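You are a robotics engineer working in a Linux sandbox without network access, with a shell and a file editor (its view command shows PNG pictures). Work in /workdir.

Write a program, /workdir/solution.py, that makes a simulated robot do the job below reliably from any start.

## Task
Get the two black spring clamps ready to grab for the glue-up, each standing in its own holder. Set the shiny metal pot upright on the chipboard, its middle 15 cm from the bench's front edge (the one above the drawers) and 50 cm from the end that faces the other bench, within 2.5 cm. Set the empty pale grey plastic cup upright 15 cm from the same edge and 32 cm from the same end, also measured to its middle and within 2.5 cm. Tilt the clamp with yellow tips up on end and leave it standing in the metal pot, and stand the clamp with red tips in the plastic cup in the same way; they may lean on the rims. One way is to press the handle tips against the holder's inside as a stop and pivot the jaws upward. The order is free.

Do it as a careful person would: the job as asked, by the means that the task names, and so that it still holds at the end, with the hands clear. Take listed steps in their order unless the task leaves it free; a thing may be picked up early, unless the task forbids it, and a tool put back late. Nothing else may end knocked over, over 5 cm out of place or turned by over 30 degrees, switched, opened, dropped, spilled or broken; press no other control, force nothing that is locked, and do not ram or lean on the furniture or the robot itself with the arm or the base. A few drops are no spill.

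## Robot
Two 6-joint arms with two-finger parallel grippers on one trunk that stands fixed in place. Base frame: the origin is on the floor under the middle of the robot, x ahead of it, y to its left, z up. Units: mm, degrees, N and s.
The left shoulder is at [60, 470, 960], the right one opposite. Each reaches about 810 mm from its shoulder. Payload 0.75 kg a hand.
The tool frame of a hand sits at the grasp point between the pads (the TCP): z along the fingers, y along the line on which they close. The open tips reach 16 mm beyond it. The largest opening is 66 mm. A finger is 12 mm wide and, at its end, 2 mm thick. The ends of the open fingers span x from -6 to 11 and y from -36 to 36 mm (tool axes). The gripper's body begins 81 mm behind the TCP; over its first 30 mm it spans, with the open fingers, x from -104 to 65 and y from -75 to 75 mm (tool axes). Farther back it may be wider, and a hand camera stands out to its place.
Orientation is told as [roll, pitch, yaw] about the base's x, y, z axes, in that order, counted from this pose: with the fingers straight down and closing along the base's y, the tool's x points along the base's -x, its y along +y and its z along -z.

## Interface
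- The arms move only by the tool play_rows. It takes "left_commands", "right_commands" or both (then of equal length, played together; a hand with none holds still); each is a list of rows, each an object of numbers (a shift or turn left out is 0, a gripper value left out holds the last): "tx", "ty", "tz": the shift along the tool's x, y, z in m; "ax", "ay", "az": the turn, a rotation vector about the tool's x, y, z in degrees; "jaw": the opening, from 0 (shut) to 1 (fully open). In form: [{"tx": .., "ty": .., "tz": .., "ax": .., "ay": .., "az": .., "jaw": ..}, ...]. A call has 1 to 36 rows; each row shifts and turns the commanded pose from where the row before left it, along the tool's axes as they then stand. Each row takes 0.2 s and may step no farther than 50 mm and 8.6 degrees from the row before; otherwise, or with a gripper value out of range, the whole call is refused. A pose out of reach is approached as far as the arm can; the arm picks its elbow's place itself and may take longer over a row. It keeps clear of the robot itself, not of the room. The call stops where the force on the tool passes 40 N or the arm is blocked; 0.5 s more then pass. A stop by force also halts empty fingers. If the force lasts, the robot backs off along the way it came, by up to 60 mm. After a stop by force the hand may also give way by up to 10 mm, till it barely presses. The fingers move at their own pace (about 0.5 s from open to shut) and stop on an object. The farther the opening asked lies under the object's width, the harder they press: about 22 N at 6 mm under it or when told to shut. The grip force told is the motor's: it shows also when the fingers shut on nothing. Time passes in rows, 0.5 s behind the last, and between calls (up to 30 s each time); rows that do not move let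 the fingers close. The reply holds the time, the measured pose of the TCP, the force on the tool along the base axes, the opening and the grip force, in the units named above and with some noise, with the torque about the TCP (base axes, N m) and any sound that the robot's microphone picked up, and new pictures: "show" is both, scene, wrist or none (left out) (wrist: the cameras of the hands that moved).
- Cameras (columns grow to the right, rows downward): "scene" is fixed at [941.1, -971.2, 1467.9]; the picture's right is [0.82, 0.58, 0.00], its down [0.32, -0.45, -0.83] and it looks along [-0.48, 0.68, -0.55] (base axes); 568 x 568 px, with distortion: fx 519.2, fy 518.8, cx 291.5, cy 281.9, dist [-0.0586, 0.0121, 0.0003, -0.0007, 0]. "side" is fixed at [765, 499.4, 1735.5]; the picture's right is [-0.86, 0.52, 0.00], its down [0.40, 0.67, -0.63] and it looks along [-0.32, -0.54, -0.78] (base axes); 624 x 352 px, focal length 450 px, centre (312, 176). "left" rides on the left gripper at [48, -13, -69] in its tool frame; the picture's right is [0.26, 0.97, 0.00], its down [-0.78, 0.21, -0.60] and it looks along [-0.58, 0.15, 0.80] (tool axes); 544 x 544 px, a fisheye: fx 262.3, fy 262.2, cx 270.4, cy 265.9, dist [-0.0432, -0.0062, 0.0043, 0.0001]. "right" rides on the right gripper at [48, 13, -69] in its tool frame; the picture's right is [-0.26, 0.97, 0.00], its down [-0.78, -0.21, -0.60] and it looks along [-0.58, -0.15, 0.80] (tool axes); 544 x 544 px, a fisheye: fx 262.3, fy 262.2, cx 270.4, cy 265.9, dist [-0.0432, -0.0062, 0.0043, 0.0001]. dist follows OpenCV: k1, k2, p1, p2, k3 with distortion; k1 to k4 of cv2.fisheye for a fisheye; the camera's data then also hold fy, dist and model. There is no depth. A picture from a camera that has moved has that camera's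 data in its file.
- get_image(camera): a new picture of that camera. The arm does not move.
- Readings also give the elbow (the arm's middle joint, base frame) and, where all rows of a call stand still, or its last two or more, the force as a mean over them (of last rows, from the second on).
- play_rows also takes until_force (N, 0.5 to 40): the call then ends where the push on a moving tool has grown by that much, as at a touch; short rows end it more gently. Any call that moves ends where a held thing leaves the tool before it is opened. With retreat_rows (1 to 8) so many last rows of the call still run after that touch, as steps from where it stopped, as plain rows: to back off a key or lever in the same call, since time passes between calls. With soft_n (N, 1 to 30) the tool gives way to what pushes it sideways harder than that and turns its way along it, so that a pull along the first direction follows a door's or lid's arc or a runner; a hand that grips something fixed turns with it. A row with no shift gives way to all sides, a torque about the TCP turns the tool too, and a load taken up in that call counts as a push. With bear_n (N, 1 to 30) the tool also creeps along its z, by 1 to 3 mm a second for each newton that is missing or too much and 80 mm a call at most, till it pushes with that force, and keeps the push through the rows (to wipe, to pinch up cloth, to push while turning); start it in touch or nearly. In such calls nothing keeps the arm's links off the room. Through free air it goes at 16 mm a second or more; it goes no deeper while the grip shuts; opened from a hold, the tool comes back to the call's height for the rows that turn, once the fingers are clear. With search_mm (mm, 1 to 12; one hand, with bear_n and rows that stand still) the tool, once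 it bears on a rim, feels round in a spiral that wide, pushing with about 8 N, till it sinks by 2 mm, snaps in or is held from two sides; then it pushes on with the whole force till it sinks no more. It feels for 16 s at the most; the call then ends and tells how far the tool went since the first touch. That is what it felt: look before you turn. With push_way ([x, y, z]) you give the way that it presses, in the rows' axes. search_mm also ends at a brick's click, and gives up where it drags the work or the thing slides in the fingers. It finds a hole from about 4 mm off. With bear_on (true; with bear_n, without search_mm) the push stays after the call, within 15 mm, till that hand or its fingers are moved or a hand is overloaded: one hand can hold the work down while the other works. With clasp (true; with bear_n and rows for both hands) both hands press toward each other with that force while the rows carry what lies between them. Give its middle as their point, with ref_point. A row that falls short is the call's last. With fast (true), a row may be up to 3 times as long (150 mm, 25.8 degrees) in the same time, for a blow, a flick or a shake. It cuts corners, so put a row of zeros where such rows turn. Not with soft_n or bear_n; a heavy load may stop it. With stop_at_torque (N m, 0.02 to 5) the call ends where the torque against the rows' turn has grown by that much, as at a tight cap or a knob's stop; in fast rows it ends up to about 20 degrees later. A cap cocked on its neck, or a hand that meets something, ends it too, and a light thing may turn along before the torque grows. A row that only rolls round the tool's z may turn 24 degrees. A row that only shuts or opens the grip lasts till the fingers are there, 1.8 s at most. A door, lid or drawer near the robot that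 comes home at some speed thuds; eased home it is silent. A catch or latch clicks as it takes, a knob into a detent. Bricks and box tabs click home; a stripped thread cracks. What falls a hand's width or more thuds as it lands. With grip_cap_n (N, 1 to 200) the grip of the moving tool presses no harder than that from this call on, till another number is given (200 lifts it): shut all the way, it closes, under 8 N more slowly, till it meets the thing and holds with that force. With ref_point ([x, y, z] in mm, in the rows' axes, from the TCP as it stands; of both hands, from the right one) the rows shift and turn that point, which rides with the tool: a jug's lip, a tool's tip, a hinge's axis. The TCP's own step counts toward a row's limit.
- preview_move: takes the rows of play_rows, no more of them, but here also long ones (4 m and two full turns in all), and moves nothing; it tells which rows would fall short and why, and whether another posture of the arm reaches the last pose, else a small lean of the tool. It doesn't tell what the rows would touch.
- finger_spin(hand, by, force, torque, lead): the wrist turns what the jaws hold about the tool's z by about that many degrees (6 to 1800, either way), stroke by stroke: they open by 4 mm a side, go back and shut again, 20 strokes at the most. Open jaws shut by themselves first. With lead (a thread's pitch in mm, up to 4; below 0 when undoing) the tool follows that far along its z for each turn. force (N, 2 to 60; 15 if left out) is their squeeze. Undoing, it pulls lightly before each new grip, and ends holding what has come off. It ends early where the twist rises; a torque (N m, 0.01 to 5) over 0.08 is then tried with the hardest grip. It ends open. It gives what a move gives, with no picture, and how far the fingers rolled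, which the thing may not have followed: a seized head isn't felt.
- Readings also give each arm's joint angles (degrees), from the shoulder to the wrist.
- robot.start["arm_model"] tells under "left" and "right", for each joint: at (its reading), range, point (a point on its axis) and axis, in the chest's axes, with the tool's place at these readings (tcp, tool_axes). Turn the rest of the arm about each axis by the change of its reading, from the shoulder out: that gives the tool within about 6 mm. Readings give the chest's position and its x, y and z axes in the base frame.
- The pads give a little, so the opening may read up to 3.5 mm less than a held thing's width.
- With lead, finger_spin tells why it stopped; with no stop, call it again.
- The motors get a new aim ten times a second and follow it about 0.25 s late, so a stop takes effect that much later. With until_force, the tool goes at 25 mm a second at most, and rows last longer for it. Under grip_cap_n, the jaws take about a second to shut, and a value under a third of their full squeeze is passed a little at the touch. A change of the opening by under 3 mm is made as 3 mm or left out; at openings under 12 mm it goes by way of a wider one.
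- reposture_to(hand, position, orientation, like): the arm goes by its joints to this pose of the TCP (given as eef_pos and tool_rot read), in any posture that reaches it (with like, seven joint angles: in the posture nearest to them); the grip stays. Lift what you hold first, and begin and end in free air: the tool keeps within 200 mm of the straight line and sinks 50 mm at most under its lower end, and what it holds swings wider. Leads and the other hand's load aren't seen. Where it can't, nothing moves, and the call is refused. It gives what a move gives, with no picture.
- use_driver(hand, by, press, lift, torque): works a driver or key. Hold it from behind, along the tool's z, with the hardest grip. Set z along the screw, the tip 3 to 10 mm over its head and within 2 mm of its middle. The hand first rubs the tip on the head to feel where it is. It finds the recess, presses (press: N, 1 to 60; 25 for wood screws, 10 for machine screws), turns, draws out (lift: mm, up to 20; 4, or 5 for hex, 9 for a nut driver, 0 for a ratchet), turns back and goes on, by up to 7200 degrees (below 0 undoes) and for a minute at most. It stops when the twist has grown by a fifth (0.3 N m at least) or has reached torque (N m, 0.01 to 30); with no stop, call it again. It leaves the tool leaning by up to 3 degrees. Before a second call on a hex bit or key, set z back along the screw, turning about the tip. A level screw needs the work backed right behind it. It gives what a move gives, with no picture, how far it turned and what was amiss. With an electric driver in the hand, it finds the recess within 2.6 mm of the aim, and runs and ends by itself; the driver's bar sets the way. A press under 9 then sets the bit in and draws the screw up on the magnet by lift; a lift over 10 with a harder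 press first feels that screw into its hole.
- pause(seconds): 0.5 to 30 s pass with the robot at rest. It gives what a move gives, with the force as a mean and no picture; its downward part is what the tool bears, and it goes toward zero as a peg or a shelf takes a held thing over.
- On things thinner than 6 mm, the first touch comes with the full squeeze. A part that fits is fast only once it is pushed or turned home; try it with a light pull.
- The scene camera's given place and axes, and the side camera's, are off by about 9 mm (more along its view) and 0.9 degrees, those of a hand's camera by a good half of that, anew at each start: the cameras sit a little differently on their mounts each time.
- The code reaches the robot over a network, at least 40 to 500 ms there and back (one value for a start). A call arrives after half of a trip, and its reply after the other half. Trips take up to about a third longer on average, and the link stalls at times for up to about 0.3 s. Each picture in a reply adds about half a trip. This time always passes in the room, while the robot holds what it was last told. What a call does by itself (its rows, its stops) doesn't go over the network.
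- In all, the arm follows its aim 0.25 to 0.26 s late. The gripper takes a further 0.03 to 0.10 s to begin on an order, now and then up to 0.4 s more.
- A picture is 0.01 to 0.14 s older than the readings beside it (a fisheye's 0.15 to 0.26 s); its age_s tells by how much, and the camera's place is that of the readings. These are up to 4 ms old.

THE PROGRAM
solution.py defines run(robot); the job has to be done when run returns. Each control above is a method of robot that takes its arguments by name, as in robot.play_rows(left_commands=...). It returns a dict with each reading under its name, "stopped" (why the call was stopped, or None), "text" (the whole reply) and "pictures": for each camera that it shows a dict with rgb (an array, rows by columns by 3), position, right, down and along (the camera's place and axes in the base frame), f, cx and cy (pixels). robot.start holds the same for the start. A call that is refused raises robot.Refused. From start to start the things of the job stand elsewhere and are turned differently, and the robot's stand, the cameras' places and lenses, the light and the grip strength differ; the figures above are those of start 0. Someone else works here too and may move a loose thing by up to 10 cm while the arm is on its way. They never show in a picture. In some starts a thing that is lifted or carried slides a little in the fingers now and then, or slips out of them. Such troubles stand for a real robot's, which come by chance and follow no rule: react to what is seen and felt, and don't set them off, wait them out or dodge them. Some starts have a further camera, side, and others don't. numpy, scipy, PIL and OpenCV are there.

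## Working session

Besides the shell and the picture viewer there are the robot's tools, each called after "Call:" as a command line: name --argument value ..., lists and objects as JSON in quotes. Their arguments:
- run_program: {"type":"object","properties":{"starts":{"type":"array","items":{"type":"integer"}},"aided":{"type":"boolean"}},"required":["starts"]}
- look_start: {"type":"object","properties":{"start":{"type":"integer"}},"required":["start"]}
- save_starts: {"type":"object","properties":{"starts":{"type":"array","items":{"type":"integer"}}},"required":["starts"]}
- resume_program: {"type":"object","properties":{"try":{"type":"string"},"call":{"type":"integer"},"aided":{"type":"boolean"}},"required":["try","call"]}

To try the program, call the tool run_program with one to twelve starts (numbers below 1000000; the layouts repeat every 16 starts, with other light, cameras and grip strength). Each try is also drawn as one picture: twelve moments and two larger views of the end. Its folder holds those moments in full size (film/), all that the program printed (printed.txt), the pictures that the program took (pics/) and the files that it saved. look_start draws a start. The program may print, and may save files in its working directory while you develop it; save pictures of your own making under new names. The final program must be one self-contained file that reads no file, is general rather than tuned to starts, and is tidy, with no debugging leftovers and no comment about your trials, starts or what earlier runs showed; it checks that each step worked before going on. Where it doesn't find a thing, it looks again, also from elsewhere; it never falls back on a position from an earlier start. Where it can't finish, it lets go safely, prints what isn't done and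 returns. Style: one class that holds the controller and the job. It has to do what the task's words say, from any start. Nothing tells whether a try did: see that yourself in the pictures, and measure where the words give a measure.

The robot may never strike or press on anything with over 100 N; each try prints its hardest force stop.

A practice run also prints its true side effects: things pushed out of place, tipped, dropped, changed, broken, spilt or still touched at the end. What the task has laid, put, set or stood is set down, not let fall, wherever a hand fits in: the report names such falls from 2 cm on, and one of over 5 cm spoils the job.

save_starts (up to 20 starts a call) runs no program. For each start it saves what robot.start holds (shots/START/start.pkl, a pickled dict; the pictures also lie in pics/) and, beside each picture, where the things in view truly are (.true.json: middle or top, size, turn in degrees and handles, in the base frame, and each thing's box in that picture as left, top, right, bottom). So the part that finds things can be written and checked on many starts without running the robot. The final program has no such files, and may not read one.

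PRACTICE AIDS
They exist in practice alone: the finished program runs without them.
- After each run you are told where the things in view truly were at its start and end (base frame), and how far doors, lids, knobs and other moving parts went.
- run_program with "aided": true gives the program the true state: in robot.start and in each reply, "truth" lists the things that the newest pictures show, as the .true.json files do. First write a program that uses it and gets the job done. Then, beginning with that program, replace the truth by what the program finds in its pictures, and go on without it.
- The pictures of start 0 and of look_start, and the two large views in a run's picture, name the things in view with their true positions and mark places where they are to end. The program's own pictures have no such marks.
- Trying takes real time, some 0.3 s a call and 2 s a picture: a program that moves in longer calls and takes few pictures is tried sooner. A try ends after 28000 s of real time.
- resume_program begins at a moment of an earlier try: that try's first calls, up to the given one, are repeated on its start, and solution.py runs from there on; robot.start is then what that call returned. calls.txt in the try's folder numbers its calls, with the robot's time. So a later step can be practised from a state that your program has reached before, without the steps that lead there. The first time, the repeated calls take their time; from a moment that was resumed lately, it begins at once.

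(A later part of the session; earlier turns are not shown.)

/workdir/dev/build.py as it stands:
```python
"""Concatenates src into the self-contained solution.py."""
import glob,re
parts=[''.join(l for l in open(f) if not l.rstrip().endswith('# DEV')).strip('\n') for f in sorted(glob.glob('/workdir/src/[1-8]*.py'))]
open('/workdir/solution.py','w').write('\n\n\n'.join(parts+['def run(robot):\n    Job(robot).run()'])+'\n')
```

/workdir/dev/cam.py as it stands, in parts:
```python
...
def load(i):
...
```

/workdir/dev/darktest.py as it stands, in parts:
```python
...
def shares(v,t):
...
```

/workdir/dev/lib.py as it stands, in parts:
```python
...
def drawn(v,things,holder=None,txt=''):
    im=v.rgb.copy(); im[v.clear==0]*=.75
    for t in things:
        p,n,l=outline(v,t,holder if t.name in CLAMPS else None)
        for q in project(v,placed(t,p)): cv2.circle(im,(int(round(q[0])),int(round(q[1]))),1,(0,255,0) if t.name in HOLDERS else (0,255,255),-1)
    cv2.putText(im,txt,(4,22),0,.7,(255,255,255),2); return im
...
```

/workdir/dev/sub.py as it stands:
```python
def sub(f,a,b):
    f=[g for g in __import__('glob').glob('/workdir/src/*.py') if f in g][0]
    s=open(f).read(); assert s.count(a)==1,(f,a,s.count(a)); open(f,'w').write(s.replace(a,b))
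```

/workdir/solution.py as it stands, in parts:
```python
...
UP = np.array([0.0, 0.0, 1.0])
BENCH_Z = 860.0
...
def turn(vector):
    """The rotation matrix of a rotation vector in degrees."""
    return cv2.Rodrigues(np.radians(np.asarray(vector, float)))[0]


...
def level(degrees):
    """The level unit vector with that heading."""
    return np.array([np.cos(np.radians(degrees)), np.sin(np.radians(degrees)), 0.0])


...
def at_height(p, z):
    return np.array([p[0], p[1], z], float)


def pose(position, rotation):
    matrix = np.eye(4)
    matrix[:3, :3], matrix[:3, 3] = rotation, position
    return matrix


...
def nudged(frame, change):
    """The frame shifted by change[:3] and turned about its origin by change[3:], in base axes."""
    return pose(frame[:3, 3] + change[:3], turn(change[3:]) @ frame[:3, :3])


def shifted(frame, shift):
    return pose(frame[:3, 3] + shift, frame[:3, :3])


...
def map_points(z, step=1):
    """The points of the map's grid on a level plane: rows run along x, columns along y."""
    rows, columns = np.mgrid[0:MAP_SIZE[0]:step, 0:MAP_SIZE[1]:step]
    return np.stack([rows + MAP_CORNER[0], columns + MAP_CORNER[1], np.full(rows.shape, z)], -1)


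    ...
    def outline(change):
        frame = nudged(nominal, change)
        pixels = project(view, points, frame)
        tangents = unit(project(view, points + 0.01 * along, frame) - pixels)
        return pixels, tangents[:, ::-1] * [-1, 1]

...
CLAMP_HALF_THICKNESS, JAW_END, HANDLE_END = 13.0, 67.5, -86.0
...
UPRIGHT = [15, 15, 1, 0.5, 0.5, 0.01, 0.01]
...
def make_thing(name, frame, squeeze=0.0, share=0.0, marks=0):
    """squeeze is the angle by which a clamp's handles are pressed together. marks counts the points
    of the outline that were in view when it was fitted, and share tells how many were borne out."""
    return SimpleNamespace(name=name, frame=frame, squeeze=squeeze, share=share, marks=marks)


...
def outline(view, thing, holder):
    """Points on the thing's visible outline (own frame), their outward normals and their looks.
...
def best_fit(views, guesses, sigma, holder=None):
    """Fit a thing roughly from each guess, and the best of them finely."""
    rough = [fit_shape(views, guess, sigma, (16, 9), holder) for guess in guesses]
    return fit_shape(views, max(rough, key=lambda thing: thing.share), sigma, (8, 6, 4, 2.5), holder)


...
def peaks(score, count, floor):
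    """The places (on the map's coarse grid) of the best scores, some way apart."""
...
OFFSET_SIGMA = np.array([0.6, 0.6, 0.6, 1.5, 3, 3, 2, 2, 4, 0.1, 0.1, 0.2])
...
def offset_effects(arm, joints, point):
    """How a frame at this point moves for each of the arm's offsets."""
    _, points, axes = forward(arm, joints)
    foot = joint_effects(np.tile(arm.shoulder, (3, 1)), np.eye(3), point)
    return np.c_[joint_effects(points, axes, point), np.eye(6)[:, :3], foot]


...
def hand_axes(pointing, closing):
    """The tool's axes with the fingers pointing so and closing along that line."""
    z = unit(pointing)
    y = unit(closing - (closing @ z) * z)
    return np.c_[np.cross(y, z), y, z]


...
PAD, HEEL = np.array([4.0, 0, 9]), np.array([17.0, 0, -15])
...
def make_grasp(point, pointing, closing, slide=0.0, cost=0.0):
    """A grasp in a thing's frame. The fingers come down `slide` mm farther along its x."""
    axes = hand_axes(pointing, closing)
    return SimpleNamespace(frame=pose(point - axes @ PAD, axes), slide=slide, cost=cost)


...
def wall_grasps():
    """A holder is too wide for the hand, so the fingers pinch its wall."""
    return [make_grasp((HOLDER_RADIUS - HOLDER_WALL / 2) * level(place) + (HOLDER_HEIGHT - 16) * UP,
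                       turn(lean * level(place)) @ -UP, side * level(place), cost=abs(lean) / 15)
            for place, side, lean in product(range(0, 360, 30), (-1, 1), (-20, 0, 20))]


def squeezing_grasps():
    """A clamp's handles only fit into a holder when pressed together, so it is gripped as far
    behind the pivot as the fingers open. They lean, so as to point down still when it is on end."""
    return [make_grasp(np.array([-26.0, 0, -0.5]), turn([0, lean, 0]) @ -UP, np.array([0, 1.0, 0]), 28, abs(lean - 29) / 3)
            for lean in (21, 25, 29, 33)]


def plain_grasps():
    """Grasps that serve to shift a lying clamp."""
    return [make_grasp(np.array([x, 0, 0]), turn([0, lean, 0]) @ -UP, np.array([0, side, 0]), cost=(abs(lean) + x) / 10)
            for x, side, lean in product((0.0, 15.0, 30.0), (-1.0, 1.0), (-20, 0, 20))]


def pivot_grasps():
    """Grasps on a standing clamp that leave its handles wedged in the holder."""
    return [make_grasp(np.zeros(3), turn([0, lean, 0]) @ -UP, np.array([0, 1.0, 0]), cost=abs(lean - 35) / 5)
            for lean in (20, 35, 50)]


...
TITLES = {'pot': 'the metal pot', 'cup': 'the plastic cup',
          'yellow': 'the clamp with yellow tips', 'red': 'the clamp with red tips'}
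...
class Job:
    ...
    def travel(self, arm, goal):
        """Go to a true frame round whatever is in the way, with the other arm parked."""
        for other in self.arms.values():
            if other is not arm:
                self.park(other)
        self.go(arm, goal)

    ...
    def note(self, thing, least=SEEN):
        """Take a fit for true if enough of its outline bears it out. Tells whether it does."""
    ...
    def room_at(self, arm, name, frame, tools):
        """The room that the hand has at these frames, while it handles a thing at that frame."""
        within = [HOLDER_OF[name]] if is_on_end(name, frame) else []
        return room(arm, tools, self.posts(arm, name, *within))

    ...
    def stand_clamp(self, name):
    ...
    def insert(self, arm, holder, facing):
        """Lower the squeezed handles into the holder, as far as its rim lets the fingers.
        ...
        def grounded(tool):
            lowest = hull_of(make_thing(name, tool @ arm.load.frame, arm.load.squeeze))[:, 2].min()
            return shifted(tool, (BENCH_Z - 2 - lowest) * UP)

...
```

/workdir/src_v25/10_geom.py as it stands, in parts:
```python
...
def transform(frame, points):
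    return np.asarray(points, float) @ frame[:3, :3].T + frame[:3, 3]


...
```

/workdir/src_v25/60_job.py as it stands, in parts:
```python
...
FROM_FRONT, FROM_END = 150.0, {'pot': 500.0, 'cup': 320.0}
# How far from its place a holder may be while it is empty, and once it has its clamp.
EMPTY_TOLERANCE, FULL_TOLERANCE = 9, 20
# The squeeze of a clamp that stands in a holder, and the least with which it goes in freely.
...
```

```bash
cd /workdir && cat > /tmp/e6.py <<'EOF'
import sys,re; sys.path.insert(0,'/workdir/dev')
from sub import sub
sub('20_','''    points = np.repeat(starts, counts, 0) + along * np.concatenate([np.linspace(0.12, 0.88, n) for n in counts])[:, None]
''','''    shares = np.concatenate([np.linspace(0.12, 0.88, count) for count in counts])
    points = np.repeat(starts, counts, 0) + along * shares[:, None]
''')
sub('20_','''    def outline(change):
        frame = nudged(nominal, change)''','''    def drawn(change):
        frame = nudged(nominal, change)''')
sub('20_','pixels, normals = outline(np.r_[','pixels, normals = drawn(np.r_[')
sub('20_','lambda change: (outline(change)[0] - best[1])','lambda change: (drawn(change)[0] - best[1])')
sub('20_','pixels, normals = outline(x)','pixels, normals = drawn(x)')
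sub('20_','return ((outline(change)[0] - edges)','return ((drawn(change)[0] - edges)')
sub('30_','''        frames = [clamp.frame @ pose(lift * UP, turn(22 * level(axis))) for lift, axis in product((0, 20), range(0, 360, 90))]
''','''        frames = [clamp.frame @ pose(lift * UP, turn(22 * level(axis)))
                  for lift, axis in product((0, 20), range(0, 360, 90))]
''')
sub('30_','''    scores = np.array(scores)
    return [pose(map_points(BENCH_Z + CLAMP_HALF_THICKNESS, 2)[peak], turn(yaws[scores[:, peak[0], peak[1]].argmax()] * UP))
            for peak in peaks(scores.max(0), 4, 0.25)]
''','''    points, best_yaws = map_points(BENCH_Z + CLAMP_HALF_THICKNESS, 2), yaws[np.argmax(scores, 0)]
    return [pose(points[peak], turn(best_yaws[peak] * UP)) for peak in peaks(np.max(scores, 0), 4, 0.25)]
''')
sub('50_','''    sections = (((-3, 12), (33, 39), 5), ((-6, 17), (33, 46), -15), ((-8, 24), (43, 63), -35), ((-12, 28), (48, 75), -58))
''','''    sections = (((-3, 12), (33, 39), 5), ((-6, 17), (33, 46), -15),
                ((-8, 24), (43, 63), -35), ((-12, 28), (48, 75), -58))
''')
sub('50_','''    """A grasp in a thing's frame. The fingers come down `slide` mm farther along its x."""
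    axes = hand_axes(pointing, closing)
    return SimpleNamespace(frame=pose(point - axes @ PAD, axes), slide=slide, cost=cost)
''','''    """A grasp in a thing's frame. The fingers come down `slide` mm farther along its x."""
    axes = hand_axes(pointing, np.array(closing, float))
    return SimpleNamespace(frame=pose(point - axes @ PAD, axes), slide=slide, cost=cost)
''')
sub('50_','''make_grasp(np.array([-26.0, 0, -0.5]), turn([0, lean, 0]) @ -UP, np.array([0, 1.0, 0]), 28, abs(lean - 29) / 3)''',
 '''make_grasp([-26, 0, -0.5], turn([0, lean, 0]) @ -UP, [0, 1, 0], slide=28, cost=abs(lean - 29) / 3)''')
sub('50_','''make_grasp(np.array([x, 0, 0]), turn([0, lean, 0]) @ -UP, np.array([0, side, 0]), cost=(abs(lean) + x) / 10)
            for x, side, lean in product((0.0, 15.0, 30.0), (-1.0, 1.0), (-20, 0, 20))]''',
 '''make_grasp([x, 0, 0], turn([0, lean, 0]) @ -UP, [0, side, 0], cost=(abs(lean) + x) / 10)
            for x, side, lean in product((0, 15, 30), (-1, 1), (-20, 0, 20))]''')
sub('50_','''make_grasp(np.zeros(3), turn([0, lean, 0]) @ -UP, np.array([0, 1.0, 0]), cost=abs(lean - 35) / 5)
            for lean in (20, 35, 50)]''','''make_grasp([0, 0, 0], turn([0, lean, 0]) @ -UP, [0, 1, 0], cost=abs(lean - 35) / 5)
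            for lean in (20, 35, 50)]''')
sub('60_','''                    effects = [offset_effects(self.arms[a.name], v.joints, v.frame[:3, 3]) * OFFSET_SIGMA for v in (a, b)]
                    covariance[i, :, j] += effects[0] @ effects[1].T
''','''                    effects = [offset_effects(self.arms[a.name], view.joints, view.frame[:3, 3]) for view in (a, b)]
                    covariance[i, :, j] += effects[0] * OFFSET_SIGMA ** 2 @ effects[1].T
''')
sub('60_','''            return self.note(best_fit(views, [make_thing(name, pose(at_height(frame[:3, 3], BENCH_Z), np.eye(3)))], UPRIGHT))
''','''            upright = make_thing(name, pose(at_height(frame[:3, 3], BENCH_Z), np.eye(3)))
            return self.note(best_fit(views, [upright], UPRIGHT))
''')
sub('60_','''        arm.load = make_thing(name, np.linalg.inv(arm.gripped_at) @ self.things[name].frame, 18.0 if grasp.slide else 0.0)
''','''        squeeze = USUAL_SQUEEZE if grasp.slide else 0.0
        arm.load = make_thing(name, np.linalg.inv(arm.gripped_at) @ self.things[name].frame, squeeze)
''')
sub('60_','''# The squeeze of a clamp that stands in a holder, and the least with which it goes in freely.
WEDGED, FREE_SQUEEZE = 6.5, 8''','''# The squeeze of a clamp that stands in a holder, the least with which it goes in freely, and what
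# a hand is expected to give it.
WEDGED, FREE_SQUEEZE, USUAL_SQUEEZE = 6.5, 8.0, 18.0''')
sub('60_','''        try:
            self.travel(arm, shifted(grounded(tool if self.room_at(arm, name, found, [tool]) > 0 else arm.gripped_at), 17 * UP))
''','''        if self.room_at(arm, name, found, [tool]) <= 0:
            tool = arm.gripped_at
        try:
            self.travel(arm, shifted(grounded(tool), 17 * UP))
''')
sub('60_','''        while True:
            # A step''','''        """Take one step after another, each chosen by what is seen then, till none is left."""
        while True:
            # A step''')
sub('60_',"            print(step[0].__name__, *step[1:])  # DEV\n","            print(f\"{step[0].__name__.replace('_', ' ').capitalize()}:\", *map(TITLES.get, step[1:]))\n")
sub('60_','''    def stand_clamp(self, name):
''','''    def stand_clamp(self, name):
        """Squeeze a lying clamp, tilt it up on end and stand it in its holder. One that lies awkwardly is shifted."""
''')
sub('10_','''"""Set a pot and a cup at their places on the bench and stand a spring clamp in each.

The arms' readings''','''"""Set a pot and a cup at their places on the bench and stand a spring clamp in each.

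A holder is carried by its wall. A clamp is gripped behind its pivot, which presses its handles
together, then tilted jaws up and lowered into its holder, where the handles spring against the wall.

The arms' readings''')
EOF
python3 /tmp/e6.py && python3 - <<'EOF'
import sys; sys.path.insert(0,'/workdir/dev')
from sub import sub
sub('60_',"""            print(f"{step[0].__name__.replace('_', ' ').capitalize()}:", *map(TITLES.get, step[1:]))\n""","""            print('Step:', step[0].__name__, *step[1:])\n""")
EOF
python3 dev/build.py && awk 'length>120{print NR": "length": "$0}' solution.py; grep -n "DEV\|open(\|pickle\|robot.note\|robot.keep\|\.stat\b" solution.py; python3 -c "
import solution as s, numpy as np
a=np.random.rand(6,12); b=np.random.rand(6,12); S=s.OFFSET_SIGMA
print(np.allclose(a*S**2@b.T,(a*S)@(b*S).T), len(s.squeezing_grasps()+s.plain_grasps()+s.pivot_grasps()+s.wall_grasps()), s.squeezing_grasps()[2].frame.round(2))"; rm -rf __pycache__; sed -n '/^    def pick/,$p' solution.py
```

```text
True 97 [[ -0.87   0.    -0.48 -18.14]
 [  0.     1.     0.     0.  ]
 [  0.48   0.    -0.87   5.43]
 [  0.     0.     0.     1.  ]]
    def pick(self, arm, name, grasp):
        """Close in on a thing, looking again at each stage, and grip it."""
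        def station(index):
            return stations(self.things[name].frame, grasp)[index]

        tolerance = 1.5 if name in CLAMPS else 3
        self.travel(arm, station(0))
        if self.locate(arm, name) > 15:
            raise Setback(f'{TITLES[name]} has moved')
        self.move(arm, station(1))
        self.locate(arm, name)
        self.settle(arm, station(1), tolerance)
        self.settle(arm, station(2), tolerance)
        self.locate(arm, name)
        if grasp.slide:
            self.move(arm, station(3))
        self.settle(arm, station(4), tolerance)
        self.set_jaws(arm, 0.0)
        arm.gripped_at = self.tool(arm)
        squeeze = USUAL_SQUEEZE if grasp.slide else 0.0
        arm.load = make_thing(name, np.linalg.inv(arm.gripped_at) @ self.things[name].frame, squeeze)
        if name in CLAMPS and not self.is_standing(name):
            self.check_load(arm)
            self.draw_in(arm)

    def draw_in(self, arm):
        """Bring a load that was taken near the bench's front edge farther in, low over the top."""
        hull, posts = np.vstack([HAND, hull_of(arm.load)]), self.posts(arm, arm.load.name)
        frames = []
        for depth in np.arange(0, 45 - bench_margin(self.bench, hull_of(self.carried(arm))).min(), 8):
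            frame = shifted(self.tool(arm), 14 * UP + depth * self.bench[:3, 0])
            if min(freedom(arm, inverse(arm, frame)), clearance(transform(frame, hull), posts[1:])) < 8:
                break
            frames.append(frame)
        if len(frames) > 1:
            self.follow(arm, [inverse(arm, frame) for frame in frames])

    def release(self, arm):
        thing, held_at = self.carried(arm), transform(np.linalg.inv(arm.load.frame), PAD)
        arm.load, self.things[thing.name] = None, make_thing(thing.name, thing.frame)
        self.unsure.add(thing.name)
        self.set_jaws(arm, 1.0)
        if thing.name in CLAMPS and held_at[0] < -12:
            # The open fingers slide on to where the clamp is slim, so as not to drag it along.
            along = UP if is_on_end(thing.name, thing.frame) else level(heading(thing.frame[:3, 0])) + 0.15 * UP
            self.move(arm, shifted(self.tool(arm), 32 * along), 4)

    def set_down(self, arm, goal):
        """Carry the load to a frame on the bench, let go, and see where it has come to rest."""
        name = arm.load.name
        self.travel(arm, shifted(goal @ np.linalg.inv(arm.load.frame), 22 * UP))
        self.check_load(arm)
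        tool = goal @ np.linalg.inv(arm.load.frame)
        self.settle(arm, shifted(tool, 10 * UP), 2.5)
        self.move(arm, shifted(tool, -3 * UP), 3)
        self.release(arm)
        self.rise(arm, 75)
        self.locate(arm, name)

    def take(self, name, grasps, goals):
        """Pick a thing so that it can be brought to one of these frames. Gives the arm and that frame."""
        plan = self.choose(name, grasps, goals)
        if plan is None:
            raise Setback(f'no way is found to move {TITLES[name]}')
        arm, grasp, goal = plan
        self.pick(arm, name, grasp)
        return arm, goal

    def leave(self, arm, holder):
        """Draw the open hand back from a standing clamp, and see that all is well."""
        tool = self.tool(arm)
        self.move(arm, shifted(tool, 23 * UP - 70 * tool[:3, 2]), 6)
        self.unsure.add(holder)
        self.look_for(holder)
        for clamp in CLAMPS:
            if clamp != CLAMP_OF[holder] and self.is_standing(clamp):
                self.unsure |= {clamp, HOLDER_OF[clamp]}

    def move_holder(self, name, goals):
        """Bring a holder to one of these frames. Once its clamp stands in it, it is slid there by that."""
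        clamp = CLAMP_OF[name]
        if not self.is_standing(clamp):
            self.set_down(*self.take(name, wall_grasps(), goals))
            return
        shifts = np.unique([at_height((goal - self.things[name].frame)[:3, 3], 0) for goal in goals], axis=0)
        arm, goal = self.take(clamp, pivot_grasps(), [shifted(self.things[clamp].frame, shift) for shift in shifts])
        shift = at_height((goal - self.things[clamp].frame)[:3, 3], 0)
        self.things[name].frame = shifted(self.things[name].frame, shift)
        self.unsure.add(name)
        self.settle(arm, shifted(self.tool(arm), shift + 2 * UP), 3)
        self.release(arm)
        self.leave(arm, name)

    def place_holder(self, name):
        self.move_holder(name, [pose(self.goal(name), turn(yaw * UP)) for yaw in range(0, 360, 30)])

    def shift_clamp(self, name):
        """Lay a clamp where it is out of the way and easy to take. A holder that hems it in goes first."""
        gaps = {holder: clearance(hull_of(self.things[name]), np.array(posts_of(self.things[holder])))
                for holder in HOLDERS if holder not in self.unsure}
        for holder in sorted(gaps, key=gaps.get):
            if gaps[holder] < 70 and self.choose(name, plain_grasps(), self.resting_places(name)) is None:
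                self.move_holder(holder, self.resting_places(holder))
        self.set_down(*self.take(name, plain_grasps(), self.resting_places(name)))

    def stand_clamp(self, name):
        """Squeeze a lying clamp, tilt it up on end and stand it in its holder. One that lies awkwardly is shifted."""
        holder = HOLDER_OF[name]
        goals = [standing_frame(self.things[holder], facing) for facing in range(0, 360, 15)]
        if not is_flat(self.things[name].frame) or self.choose(name, squeezing_grasps(), goals) is None:
            self.shift_clamp(name)
            return
        arm, goal = self.take(name, squeezing_grasps(), goals)
        self.travel(arm, shifted(goal, (HOLDER_HEIGHT + 10) * UP) @ np.linalg.inv(arm.load.frame))
        gap = self.insert(arm, holder, heading(goal[:3, 2]))
        lowest = self.tool(arm)
        self.release(arm)
        if gap > 6:
            self.push_home(arm, lowest, gap)
        self.leave(arm, holder)

    def insert(self, arm, holder, facing):
        """Lower the squeezed handles into the holder, as far as its rim lets the fingers.

        Gives the gap that is left between the handles and its floor."""
        def tool_for(lift):
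            return standing_frame(self.things[holder], facing, lift) @ np.linalg.inv(arm.load.frame)

        name = arm.load.name
        for first in (True, False):
            # A view with a load is not placed by the grain, so the holder is fitted more loosely.
            seen = best_fit([self.check_load(arm)], [self.things[holder]], np.multiply(UPRIGHT, [1, 1, 3, 2, 2, 1, 1]))
            if first or seen.marks > 40:
                self.note(seen, GLIMPSED if first else SEEN)
            if not self.is_placed(holder, FULL_TOLERANCE):
                raise Setback(f'{TITLES[holder]} is not where it was')
            lowest = max(4, BENCH_Z + HOLDER_HEIGHT + 4 - transform(tool_for(0), HEEL)[2])
            if lowest > 16 or self.room_at(arm, name, tool_for(0) @ arm.load.frame, [tool_for(lowest)]) < 0:
                raise Setback(f'{TITLES[name]} has slid in the fingers')
            # If a new grip does no better, the handles' round ends have to wedge their way in.
            tight = arm.load.squeeze < FREE_SQUEEZE
            if tight and self.tries[self.stand_clamp, name] < 3:
                raise Setback(f'{TITLES[name]} is not squeezed enough')
            self.settle(arm, tool_for(HOLDER_HEIGHT + 3))
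        self.unsure.add(holder)
        for lift in (HOLDER_HEIGHT - 16, 27, lowest):
            if self.lower(arm, tool_for(lift)) > 8:
                raise Setback('the handles have caught on the rim')
        # Wedging drives the clamp up in the fingers.
        return lowest + (8 if tight else 0)

    def push_home(self, arm, lowest, gap):
        """Grip higher up a clamp that is wedged above its holder's floor, and push it down by the gap.

        The tool's frame `lowest` is as low as the rim lets the fingers go."""
        self.settle(arm, shifted(lowest, (gap + 8) * UP), 3)
        self.set_jaws(arm, 0.0)
        self.move(arm, shifted(lowest, 3 * UP), 3)
        self.set_jaws(arm, 1.0)
        self.rise(arm, 28, 4)

    def put_back(self, arm):
        """Lower the load onto the bench: as it was found, if the hand can, or else where it is."""
        def grounded(tool):
            lowest = hull_of(make_thing(name, tool @ arm.load.frame, arm.load.squeeze))[:, 2].min()
            return shifted(tool, (BENCH_Z - 2 - lowest) * UP)

        name = arm.load.name
        found = self.things[name].frame
        tool = found @ np.linalg.inv(arm.load.frame)
        if self.room_at(arm, name, found, [tool]) <= 0:
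            tool = arm.gripped_at
        try:
            self.travel(arm, shifted(grounded(tool), 17 * UP))
        finally:
            self.move(arm, grounded(self.tool(arm)), 3)

    def recover(self, arm):
        """After a setback: put back what the hand holds, open it and draw it clear."""
        if arm.load is not None:
            try:
                self.attempt(self.check_load, arm)
                if self.holds(arm):
                    self.put_back(arm)
            finally:
                self.release(arm)
        elif self.opening(arm) < OPENING - 5:
            self.set_jaws(arm, 1.0)
        height = BENCH_Z + 125 - self.tool(arm)[2, 3]
        if height > 10:
            self.rise(arm, height)

    # --------------------------------------------------------------------------- the whole job

    def in_the_way(self, holder):
        """The things that keep a holder from its place."""
        hull = hull_of(make_thing(holder, pose(self.goal(holder), np.eye(3))))
        return [name for name, thing in self.things.items()
                if name not in (*self.with_content(holder), *self.unsure)
                and clearance(hull, np.array(posts_of(thing))) < 8]

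    def open_steps(self):
        """The steps that can be taken now, each a method and its arguments, the most pressing first."""
        if self.bench is None:
            yield self.survey,
            return
        yield from ((self.look_for, name) for name in TITLES if name in self.unsure)
        blockers, ready = [], []
        for clamp, holder in HOLDER_OF.items():
            if not self.unsure.isdisjoint((clamp, holder)):
                continue
            lenient = self.is_standing(clamp) or self.tries[self.place_holder, holder] > 2
            if self.is_placed(holder, FULL_TOLERANCE if lenient else EMPTY_TOLERANCE):
                ready += [] if self.is_standing(clamp) else [clamp]
            elif self.in_the_way(holder):
                blockers += [name for name in self.in_the_way(holder) if name in CLAMPS and not self.is_standing(name)]
            else:
                yield self.place_holder, holder
        yield from ((self.shift_clamp, clamp) for clamp in blockers)
        yield from ((self.stand_clamp, clamp) for clamp in ready)

    def attempt(self, method, *arguments):
        """Take a step. Tells whether it went through."""
        try:
            method(*arguments)
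            return True
        except Setback as setback:
            print(f'Setback: {setback}.')
            return False

    def report(self):
        undone = [f'{TITLES[holder]} is not seen at its place' for holder in HOLDERS
                  if not self.is_placed(holder, FULL_TOLERANCE)]
        undone += [f'{TITLES[clamp]} is not seen standing in {TITLES[holder]}' for clamp, holder in HOLDER_OF.items()
                   if not self.is_standing(clamp)]
        print(f"Not done: {'; '.join(undone)}." if undone else 'Both clamps stand in their holders.')

    def run(self):
        """Take one step after another, each chosen by what is seen then, till none is left."""
        while True:
            # A step that keeps failing makes way for the others, which may clear its path.
            step = min(self.open_steps(), key=lambda step: self.tries[step] // TRIES_IN_A_ROW, default=None)
            if step is None or self.tries[step] >= MOST_TRIES:
                break
            self.tries[step] += 1
            print('Step:', step[0].__name__, *step[1:])
            if not self.attempt(*step):
                for arm in self.arms.values():
                    for _ in range(2):
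                        if self.attempt(self.recover, arm):
                            break
        for arm in self.arms.values():
            self.attempt(self.park, arm)
        self.report()


def run(robot):
    Job(robot).run()
```

```bash
cd /workdir && export OMP_NUM_THREADS=1 OPENBLAS_NUM_THREADS=1 && cat > /tmp/q.py <<'EOF'
import sys; sys.path.insert(0,'/workdir/dev')
from lib import *
E=[];T=[];S=[]
for d in sorted(glob.glob('/workdir/runs/02[1-5]_*')+glob.glob('/workdir/runs/019_*')):
    if 'Both clamps' not in open(d+'/printed.txt').read(): continue
    J=pickle.load(open(d+'/job.pkl','rb')); L=pickle.load(open(d+'/log.pkl','rb')); tr={}
    for e in L:
        for t in e.get('truth',[]) or []: tr[t['name']]=t
    top=tr['chipboard outfeed top']; b=np.array(top.get('top',top.get('centre'))[:2])
    for n,k,o in(('pot','oil pot',55),('cup','mixing cup',235)):
        est=(J['things'][n].frame[:3,3]-transform(J['bench'],[150,-FROM_END[n],0]))[:2]; true=np.array(tr[k]['centre'][:2])-b-[5,o]
        E.append(np.linalg.norm(est-true)); T.append(np.linalg.norm(true)); S.append(np.linalg.norm(est))
for a in (E,T,S): print(len(a),np.percentile(a,[50,90,100]).round(1))
EOF
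python3 /tmp/q.py
```

```text
Traceback (most recent call last):
  File "/tmp/q.py", line 9, in <module>
    top=tr['chipboard outfeed top']; b=np.array(top.get('top',top.get('centre'))[:2])
        ~~^^^^^^^^^^^^^^^^^^^^^^^^^
KeyError: 'chipboard outfeed top'
```

```bash
cd /workdir && export OMP_NUM_THREADS=1 OPENBLAS_NUM_THREADS=1 && python3 - <<'EOF'
s=open('/tmp/q.py').read()
s=s.replace("""    top=tr['chipboard outfeed top']; b=np.array(top.get('top',top.get('centre'))[:2])
""","""    k=int(d.split('start')[1])%16
    b=np.array({0:(435,-205),1:(385,-155),2:(385,-155),3:(335,-155),4:(385,-105),5:(385,-155),6:(435,-155),7:(385,-155),8:(435,-205),9:(385,-205),10:(335,-155),11:(385,-155),12:(385,-155),13:(385,-105),14:(335,-105),15:(385,-155)}[k])
""")
open('/tmp/q.py','w').write(s)
EOF
python3 /tmp/q.py
```

```text
60 [1.2 2.4 5.9]
60 [ 3.2  6.4 11. ]
60 [ 3.2  6.2 10.3]
```

```bash
cd /workdir && sed -i 's/^EMPTY_TOLERANCE, FULL_TOLERANCE = 9, 20/EMPTY_TOLERANCE, FULL_TOLERANCE = 9, 18/' src/60_job.py && python3 dev/build.py && grep -n "FULL_TOLERANCE =" solution.py && md5sum solution.py && cp solution.py dev/final_v1.py
```

```text
966:EMPTY_TOLERANCE, FULL_TOLERANCE = 9, 18
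2b308c5658abc079aee920081490bf48  solution.py
```

Call:
run_program --starts '[100,101,102,103,104,105,106,107]'

```text
start 100: the program ran to its end; ended at 263 s after 119 calls; force stops 0; side effects: none; picture: runs/026_start100/film.png
truly, at the start (base frame, mm): oil pot middle [433.0, -157.0, 890.0], turned -25.0 degrees; chipboard outfeed top [385.0, -105.0, 860.0], turned 90.0 degrees; mixing cup middle [504.0, 167.0, 890.0], turned 19.0 degrees; spring clamp middle [306.0, -285.0, 873.0], turned 164.0 degrees; spring clamp middle [370.0, 277.0, 872.0], turned -175.0 degrees; short lattice strip middle [572.0, 113.0, 862.0], turned 89.0 degrees; short lattice strip middle [613.0, 123.0, 862.0], turned 94.0 degrees; sanding block middle [630.0, 295.0, 875.0], turned -174.0 degrees; short lattice strip middle [654.0, 114.0, 862.0], turned 94.0 degrees; glue brush middle [665.0, 250.0, 865.0], turned 178.0 degrees; pencil middle [671.0, 215.0, 864.0], turned 174.0 degrees; short lattice strip middle [626.0, -210.0, 867.0], turned 90.0 degrees
truly, at the end (base frame, mm): oil pot middle [382.0, -48.0, 890.0], turned -25.0 degrees; chipboard outfeed top [385.0, -105.0, 860.0], turned 90.0 degrees; mixing cup middle [384.0, 127.0, 890.0], turned -12.0 degrees; spring clamp middle [360.0, -55.0, 940.0], turned -117.0 degrees; spring clamp middle [404.0, 135.0, 941.0], turned 53.0 degrees; pencil middle [616.0, -445.0, 864.0], turned 152.0 degrees; glue dish middle [660.0, 385.0, 879.0], turned 90.0 degrees; sanding block middle [630.0, 295.0, 875.0], turned -174.0 degrees; glue brush middle [665.0, 250.0, 865.0], turned 178.0 degrees; short lattice strip middle [626.0, -210.0, 867.0], turned 90.0 degrees
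Step: survey
Step: place_holder pot
Step: place_holder cup
Setback: the plastic cup is not where it was.
Step: place_holder cup
Step: stand_clamp yellow
Step: stand_clamp red
Step: look_for pot
Both clamps stand in their holders.

start 101: the program ran to its end; ended at 244 s after 126 calls; force stops 0; side effects: none; picture: runs/026_start101/film.png
truly, at the start (base frame, mm): oil pot middle [466.0, -124.0, 890.0], turned -3.0 degrees; chipboard outfeed top [385.0, -155.0, 860.0], turned 90.0 degrees; mixing cup middle [436.0, 191.0, 890.0], turned 24.0 degrees; spring clamp middle [357.0, -374.0, 873.0], turned 149.0 degrees; spring clamp middle [274.0, 243.0, 872.0], turned 75.0 degrees; short lattice strip middle [572.0, 63.0, 862.0], turned 88.0 degrees; short lattice strip middle [613.0, 73.0, 862.0], turned 94.0 degrees; sanding block middle [630.0, 245.0, 875.0], turned -174.0 degrees
truly, at the end (base frame, mm): oil pot middle [390.0, -97.0, 890.0], turned -7.0 degrees; chipboard outfeed top [385.0, -155.0, 860.0], turned 90.0 degrees; mixing cup middle [391.0, 78.0, 890.0], turned 21.0 degrees; spring clamp middle [369.0, -101.0, 940.0], turned -128.0 degrees; spring clamp middle [396.0, 99.0, 941.0], turned 97.0 degrees; pencil middle [616.0, -496.0, 864.0], turned 152.0 degrees; glue dish middle [660.0, 335.0, 879.0], turned 90.0 degrees; short lattice strip middle [626.0, -260.0, 867.0], turned 90.0 degrees; sanding block middle [630.0, 245.0, 875.0], turned -174.0 degrees; short lattice strip middle [661.0, -260.0, 867.0], turned 90.0 degrees
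Step: survey
Step: place_holder pot
Step: place_holder cup
Step: stand_clamp yellow
Step: stand_clamp red
Step: look_for pot
Both clamps stand in their holders.

start 102: the program ran to its end; ended at 427 s after 193 calls; force stops 0; side effects: none; picture: runs/026_start102/film.png
truly, at the start (base frame, mm): oil pot middle [505.0, -87.0, 890.0], turned -7.0 degrees; chipboard outfeed top [435.0, -155.0, 860.0], turned 90.0 degrees; mixing cup middle [458.0, 322.0, 890.0], turned 8.0 degrees; spring clamp middle [504.0, -223.0, 873.0], turned 3.0 degrees; spring clamp middle [356.0, 197.0, 872.0], turned -165.0 degrees; short lattice strip middle [622.0, 63.0, 862.0], turned 88.0 degrees; short lattice strip middle [663.0, 73.0, 862.0], turned 94.0 degrees; sanding block middle [680.0, 245.0, 875.0], turned -174.0 degrees
truly, at the end (base frame, mm): oil pot middle [434.0, -99.0, 890.0], turned -4.0 degrees; chipboard outfeed top [435.0, -155.0, 860.0], turned 90.0 degrees; mixing cup middle [439.0, 79.0, 890.0], turned -16.0 degrees; spring clamp middle [415.0, -110.0, 941.0], turned -135.0 degrees; spring clamp middle [460.0, 79.0, 941.0], turned 31.0 degrees; pencil middle [666.0, -496.0, 864.0], turned 152.0 degrees; glue dish middle [710.0, 335.0, 879.0], turned 90.0 degrees; short lattice strip middle [676.0, -260.0, 867.0], turned 90.0 degrees
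truly, parts that move: top bench drawer slides from 0 (shut) to 380 (open) mm: 0 at the start, 0 to 0 on the way, 0 at the end
Step: survey
Step: place_holder pot
Setback: the metal pot is not where it was.
Step: look_for pot
Step: look_for pot
Step: place_holder pot
Step: place_holder cup
Step: stand_clamp yellow
Step: stand_clamp yellow
Step: stand_clamp red
Setback: the clamp with red tips is not squeezed enough.
Step: look_for red
Step: stand_clamp red
Step: look_for pot
Both clamps stand in their holders.

start 103: the program ran to its end; ended at 325 s after 150 calls; force stops 0; side effects: none; picture: runs/026_start103/film.png
truly, at the start (base frame, mm): oil pot middle [428.0, -235.0, 890.0], turned -109.0 degrees; chipboard outfeed top [385.0, -155.0, 860.0], turned 90.0 degrees; mixing cup middle [466.0, 313.0, 890.0], turned -125.0 degrees; spring clamp middle [286.0, -155.0, 873.0], turned 82.0 degrees; spring clamp middle [298.0, 295.0, 872.0], turned 123.0 degrees; short lattice strip middle [572.0, 63.0, 862.0], turned 89.0 degrees; sanding block middle [630.0, 245.0, 875.0], turned -174.0 degrees; short lattice strip middle [613.0, 73.0, 862.0], turned 94.0 degrees; glue brush middle [665.0, 200.0, 865.0], turned 178.0 degrees; pencil middle [671.0, 165.0, 864.0], turned 174.0 degrees
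truly, at the end (base frame, mm): oil pot middle [390.0, -99.0, 890.0], turned -83.0 degrees; chipboard outfeed top [385.0, -155.0, 860.0], turned 90.0 degrees; mixing cup middle [390.0, 83.0, 890.0], turned -149.0 degrees; spring clamp middle [372.0, -111.0, 940.0], turned -101.0 degrees; spring clamp middle [395.0, 103.0, 941.0], turned 98.0 degrees; pencil middle [616.0, -495.0, 864.0], turned 152.0 degrees; glue dish middle [660.0, 335.0, 879.0], turned 90.0 degrees; sanding block middle [630.0, 245.0, 875.0], turned -174.0 degrees; short lattice strip middle [626.0, -260.0, 867.0], turned 90.0 degrees; short lattice strip middle [661.0, -260.0, 867.0], turned 90.0 degrees
truly, parts that move: top bench drawer slides from 0 (shut) to 380 (open) mm: 0 at the start, 0 to 0 on the way, 0 at the end
Step: survey
Step: place_holder cup
Step: shift_clamp yellow
Step: place_holder pot
Step: stand_clamp yellow
Step: stand_clamp red
Step: look_for pot
Both clamps stand in their holders.

start 104: the program ran to its end; ended at 256 s after 122 calls; force stops 0; side effects: none; picture: runs/026_start104/film.png
truly, at the start (base frame, mm): oil pot middle [510.0, -381.0, 890.0], turned 156.0 degrees; chipboard outfeed top [435.0, -205.0, 860.0], turned 90.0 degrees; mixing cup middle [484.0, 235.0, 890.0], turned -116.0 degrees; spring clamp middle [379.0, -376.0, 873.0], turned -91.0 degrees; spring clamp middle [348.0, 172.0, 872.0], turned 90.0 degrees; short lattice strip middle [622.0, 13.0, 862.0], turned 88.0 degrees; short lattice strip middle [676.0, -310.0, 867.0], turned 90.0 degrees; short lattice strip middle [663.0, 23.0, 862.0], turned 94.0 degrees
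truly, at the end (base frame, mm): oil pot middle [441.0, -152.0, 890.0], turned -174.0 degrees; chipboard outfeed top [435.0, -205.0, 860.0], turned 90.0 degrees; mixing cup middle [440.0, 29.0, 890.0], turned -147.0 degrees; spring clamp middle [436.0, -131.0, 940.0], turned 151.0 degrees; spring clamp middle [443.0, 51.0, 940.0], turned 114.0 degrees; pencil middle [666.0, -546.0, 864.0], turned 152.0 degrees; short lattice strip middle [676.0, -310.0, 867.0], turned 90.0 degrees; short lattice strip middle [711.0, -310.0, 867.0], turned 90.0 degrees
truly, parts that move: top bench drawer slides from 0 (shut) to 380 (open) mm: 0 at the start, 0 to 0 on the way, 0 at the end
Step: survey
Step: place_holder pot
Step: place_holder cup
Step: stand_clamp yellow
Step: stand_clamp red
Step: look_for pot
Both clamps stand in their holders.

start 105: the program ran to its end; ended at 289 s after 135 calls; force stops 0; side effects: none; picture: runs/026_start105/film.png
truly, at the start (base frame, mm): oil pot middle [444.0, -238.0, 890.0], turned -178.0 degrees; chipboard outfeed top [385.0, -205.0, 860.0], turned 90.0 degrees; mixing cup middle [460.0, 231.0, 890.0], turned -157.0 degrees; spring clamp middle [370.0, -356.0, 873.0], turned -35.0 degrees; spring clamp middle [324.0, 237.0, 872.0], turned -95.0 degrees; short lattice strip middle [572.0, 13.0, 862.0], turned 88.0 degrees; short lattice strip middle [613.0, 23.0, 862.0], turned 94.0 degrees; short lattice strip middle [626.0, -310.0, 867.0], turned 90.0 degrees; sanding block middle [630.0, 195.0, 875.0], turned -174.0 degrees; glue brush middle [665.0, 150.0, 865.0], turned 178.0 degrees; short lattice strip middle [654.0, 14.0, 862.0], turned 94.0 degrees
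truly, at the end (base frame, mm): oil pot middle [388.0, -144.0, 890.0], turned -148.0 degrees; chipboard outfeed top [385.0, -205.0, 860.0], turned 90.0 degrees; mixing cup middle [393.0, 28.0, 890.0], turned 178.0 degrees; spring clamp middle [368.0, -151.0, 940.0], turned -126.0 degrees; spring clamp middle [413.0, 19.0, 941.0], turned -10.0 degrees; pencil middle [616.0, -546.0, 864.0], turned 152.0 degrees; short lattice strip middle [626.0, -310.0, 867.0], turned 90.0 degrees; short lattice strip middle [661.0, -310.0, 867.0], turned 90.0 degrees; glue dish middle [660.0, 285.0, 879.0], turned 90.0 degrees; short lattice strip middle [695.0, -310.0, 867.0], turned 90.0 degrees; sanding block middle [630.0, 195.0, 875.0], turned -174.0 degrees
truly, parts that move: top bench drawer slides from 0 (shut) to 380 (open) mm: 0 at the start, 0 to 0 on the way, 0 at the end
Step: survey
Step: place_holder pot
Setback: the metal pot is not where it was.
Step: place_holder pot
Step: place_holder cup
Step: place_holder cup
Step: stand_clamp yellow
Step: stand_clamp red
Step: look_for pot
Both clamps stand in their holders.

start 106: the program ran to its end; ended at 275 s after 128 calls; force stops 0; side effects: none; picture: runs/026_start106/film.png
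truly, at the start (base frame, mm): oil pot middle [401.0, -184.0, 890.0], turned -100.0 degrees; chipboard outfeed top [335.0, -155.0, 860.0], turned 90.0 degrees; mixing cup middle [388.0, 299.0, 890.0], turned 8.0 degrees; spring clamp middle [260.0, -364.0, 873.0], turned -142.0 degrees; spring clamp middle [238.0, 251.0, 872.0], turned -74.0 degrees; short lattice strip middle [522.0, 63.0, 862.0], turned 88.0 degrees; short lattice strip middle [563.0, 73.0, 862.0], turned 94.0 degrees; sanding block middle [580.0, 245.0, 875.0], turned -174.0 degrees; short lattice strip middle [576.0, -260.0, 867.0], turned 90.0 degrees; glue brush middle [615.0, 200.0, 865.0], turned 178.0 degrees; short lattice strip middle [604.0, 64.0, 862.0], turned 94.0 degrees; pencil middle [621.0, 165.0, 864.0], turned 174.0 degrees; short lattice strip middle [611.0, -260.0, 867.0], turned 90.0 degrees
truly, at the end (base frame, mm): oil pot middle [338.0, -95.0, 890.0], turned -95.0 degrees; chipboard outfeed top [335.0, -155.0, 860.0], turned 90.0 degrees; mixing cup middle [341.0, 80.0, 890.0], turned -16.0 degrees; spring clamp middle [326.0, -77.0, 941.0], turned 169.0 degrees; spring clamp middle [361.0, 73.0, 940.0], turned -12.0 degrees; pencil middle [566.0, -496.0, 864.0], turned 152.0 degrees; glue dish middle [610.0, 335.0, 879.0], turned 90.0 degrees; short lattice strip middle [576.0, -260.0, 867.0], turned 90.0 degrees; sanding block middle [580.0, 245.0, 875.0], turned -174.0 degrees; short lattice strip middle [611.0, -260.0, 867.0], turned 90.0 degrees; short lattice strip middle [645.0, -260.0, 867.0], turned 90.0 degrees; glue brush middle [615.0, 200.0, 865.0], turned 178.0 degrees; scorched stile middle [705.0, -365.0, 866.0], turned 92.0 degrees; long lattice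 strip middle [680.0, -277.0, 867.0], turned 180.0 degrees; short lattice strip middle [680.0, -260.0, 867.0], turned 90.0 degrees
truly, parts that move: top bench drawer slides from 0 (shut) to 380 (open) mm: 0 at the start, 0 to 0 on the way, 0 at the end
Step: survey
Step: place_holder pot
Step: place_holder cup
Step: stand_clamp yellow
Step: stand_clamp yellow
Step: stand_clamp red
Step: look_for pot
Both clamps stand in their holders.

start 107: the program ran to its end; ended at 281 s after 109 calls; force stops 0; side effects: none; picture: runs/026_start107/film.png
truly, at the start (base frame, mm): oil pot middle [455.0, -296.0, 890.0], turned -18.0 degrees; chipboard outfeed top [385.0, -155.0, 860.0], turned 90.0 degrees; mixing cup middle [493.0, 170.0, 890.0], turned 93.0 degrees; spring clamp middle [303.0, -335.0, 873.0], turned 157.0 degrees; spring clamp middle [311.0, 261.0, 872.0], turned 11.0 degrees; short lattice strip middle [572.0, 63.0, 862.0], turned 89.0 degrees; short lattice strip middle [613.0, 73.0, 862.0], turned 94.0 degrees; short lattice strip middle [626.0, -260.0, 867.0], turned 90.0 degrees; short lattice strip middle [654.0, 64.0, 862.0], turned 94.0 degrees
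truly, at the end (base frame, mm): oil pot middle [388.0, -94.0, 890.0], turned 16.0 degrees; chipboard outfeed top [385.0, -155.0, 860.0], turned 90.0 degrees; mixing cup middle [389.0, 78.0, 890.0], turned 66.0 degrees; spring clamp middle [367.0, -95.0, 940.0], turned -139.0 degrees; spring clamp middle [411.0, 74.0, 940.0], turned 41.0 degrees; pencil middle [616.0, -495.0, 864.0], turned 152.0 degrees; short lattice strip middle [626.0, -260.0, 867.0], turned 90.0 degrees; sanding block middle [630.0, 245.0, 875.0], turned -174.0 degrees; short lattice strip middle [661.0, -260.0, 867.0], turned 90.0 degrees
truly, parts that move: top bench drawer slides from 0 (shut) to 380 (open) mm: 0 at the start, 0 to 0 on the way, 0 at the end
Step: survey
Step: place_holder pot
Step: place_holder cup
Step: stand_clamp yellow
Step: stand_clamp red
Step: look_for pot
Both clamps stand in their holders.
```

```bash
cd /workdir && md5sum solution.py
```

```text
2b308c5658abc079aee920081490bf48  solution.py
```

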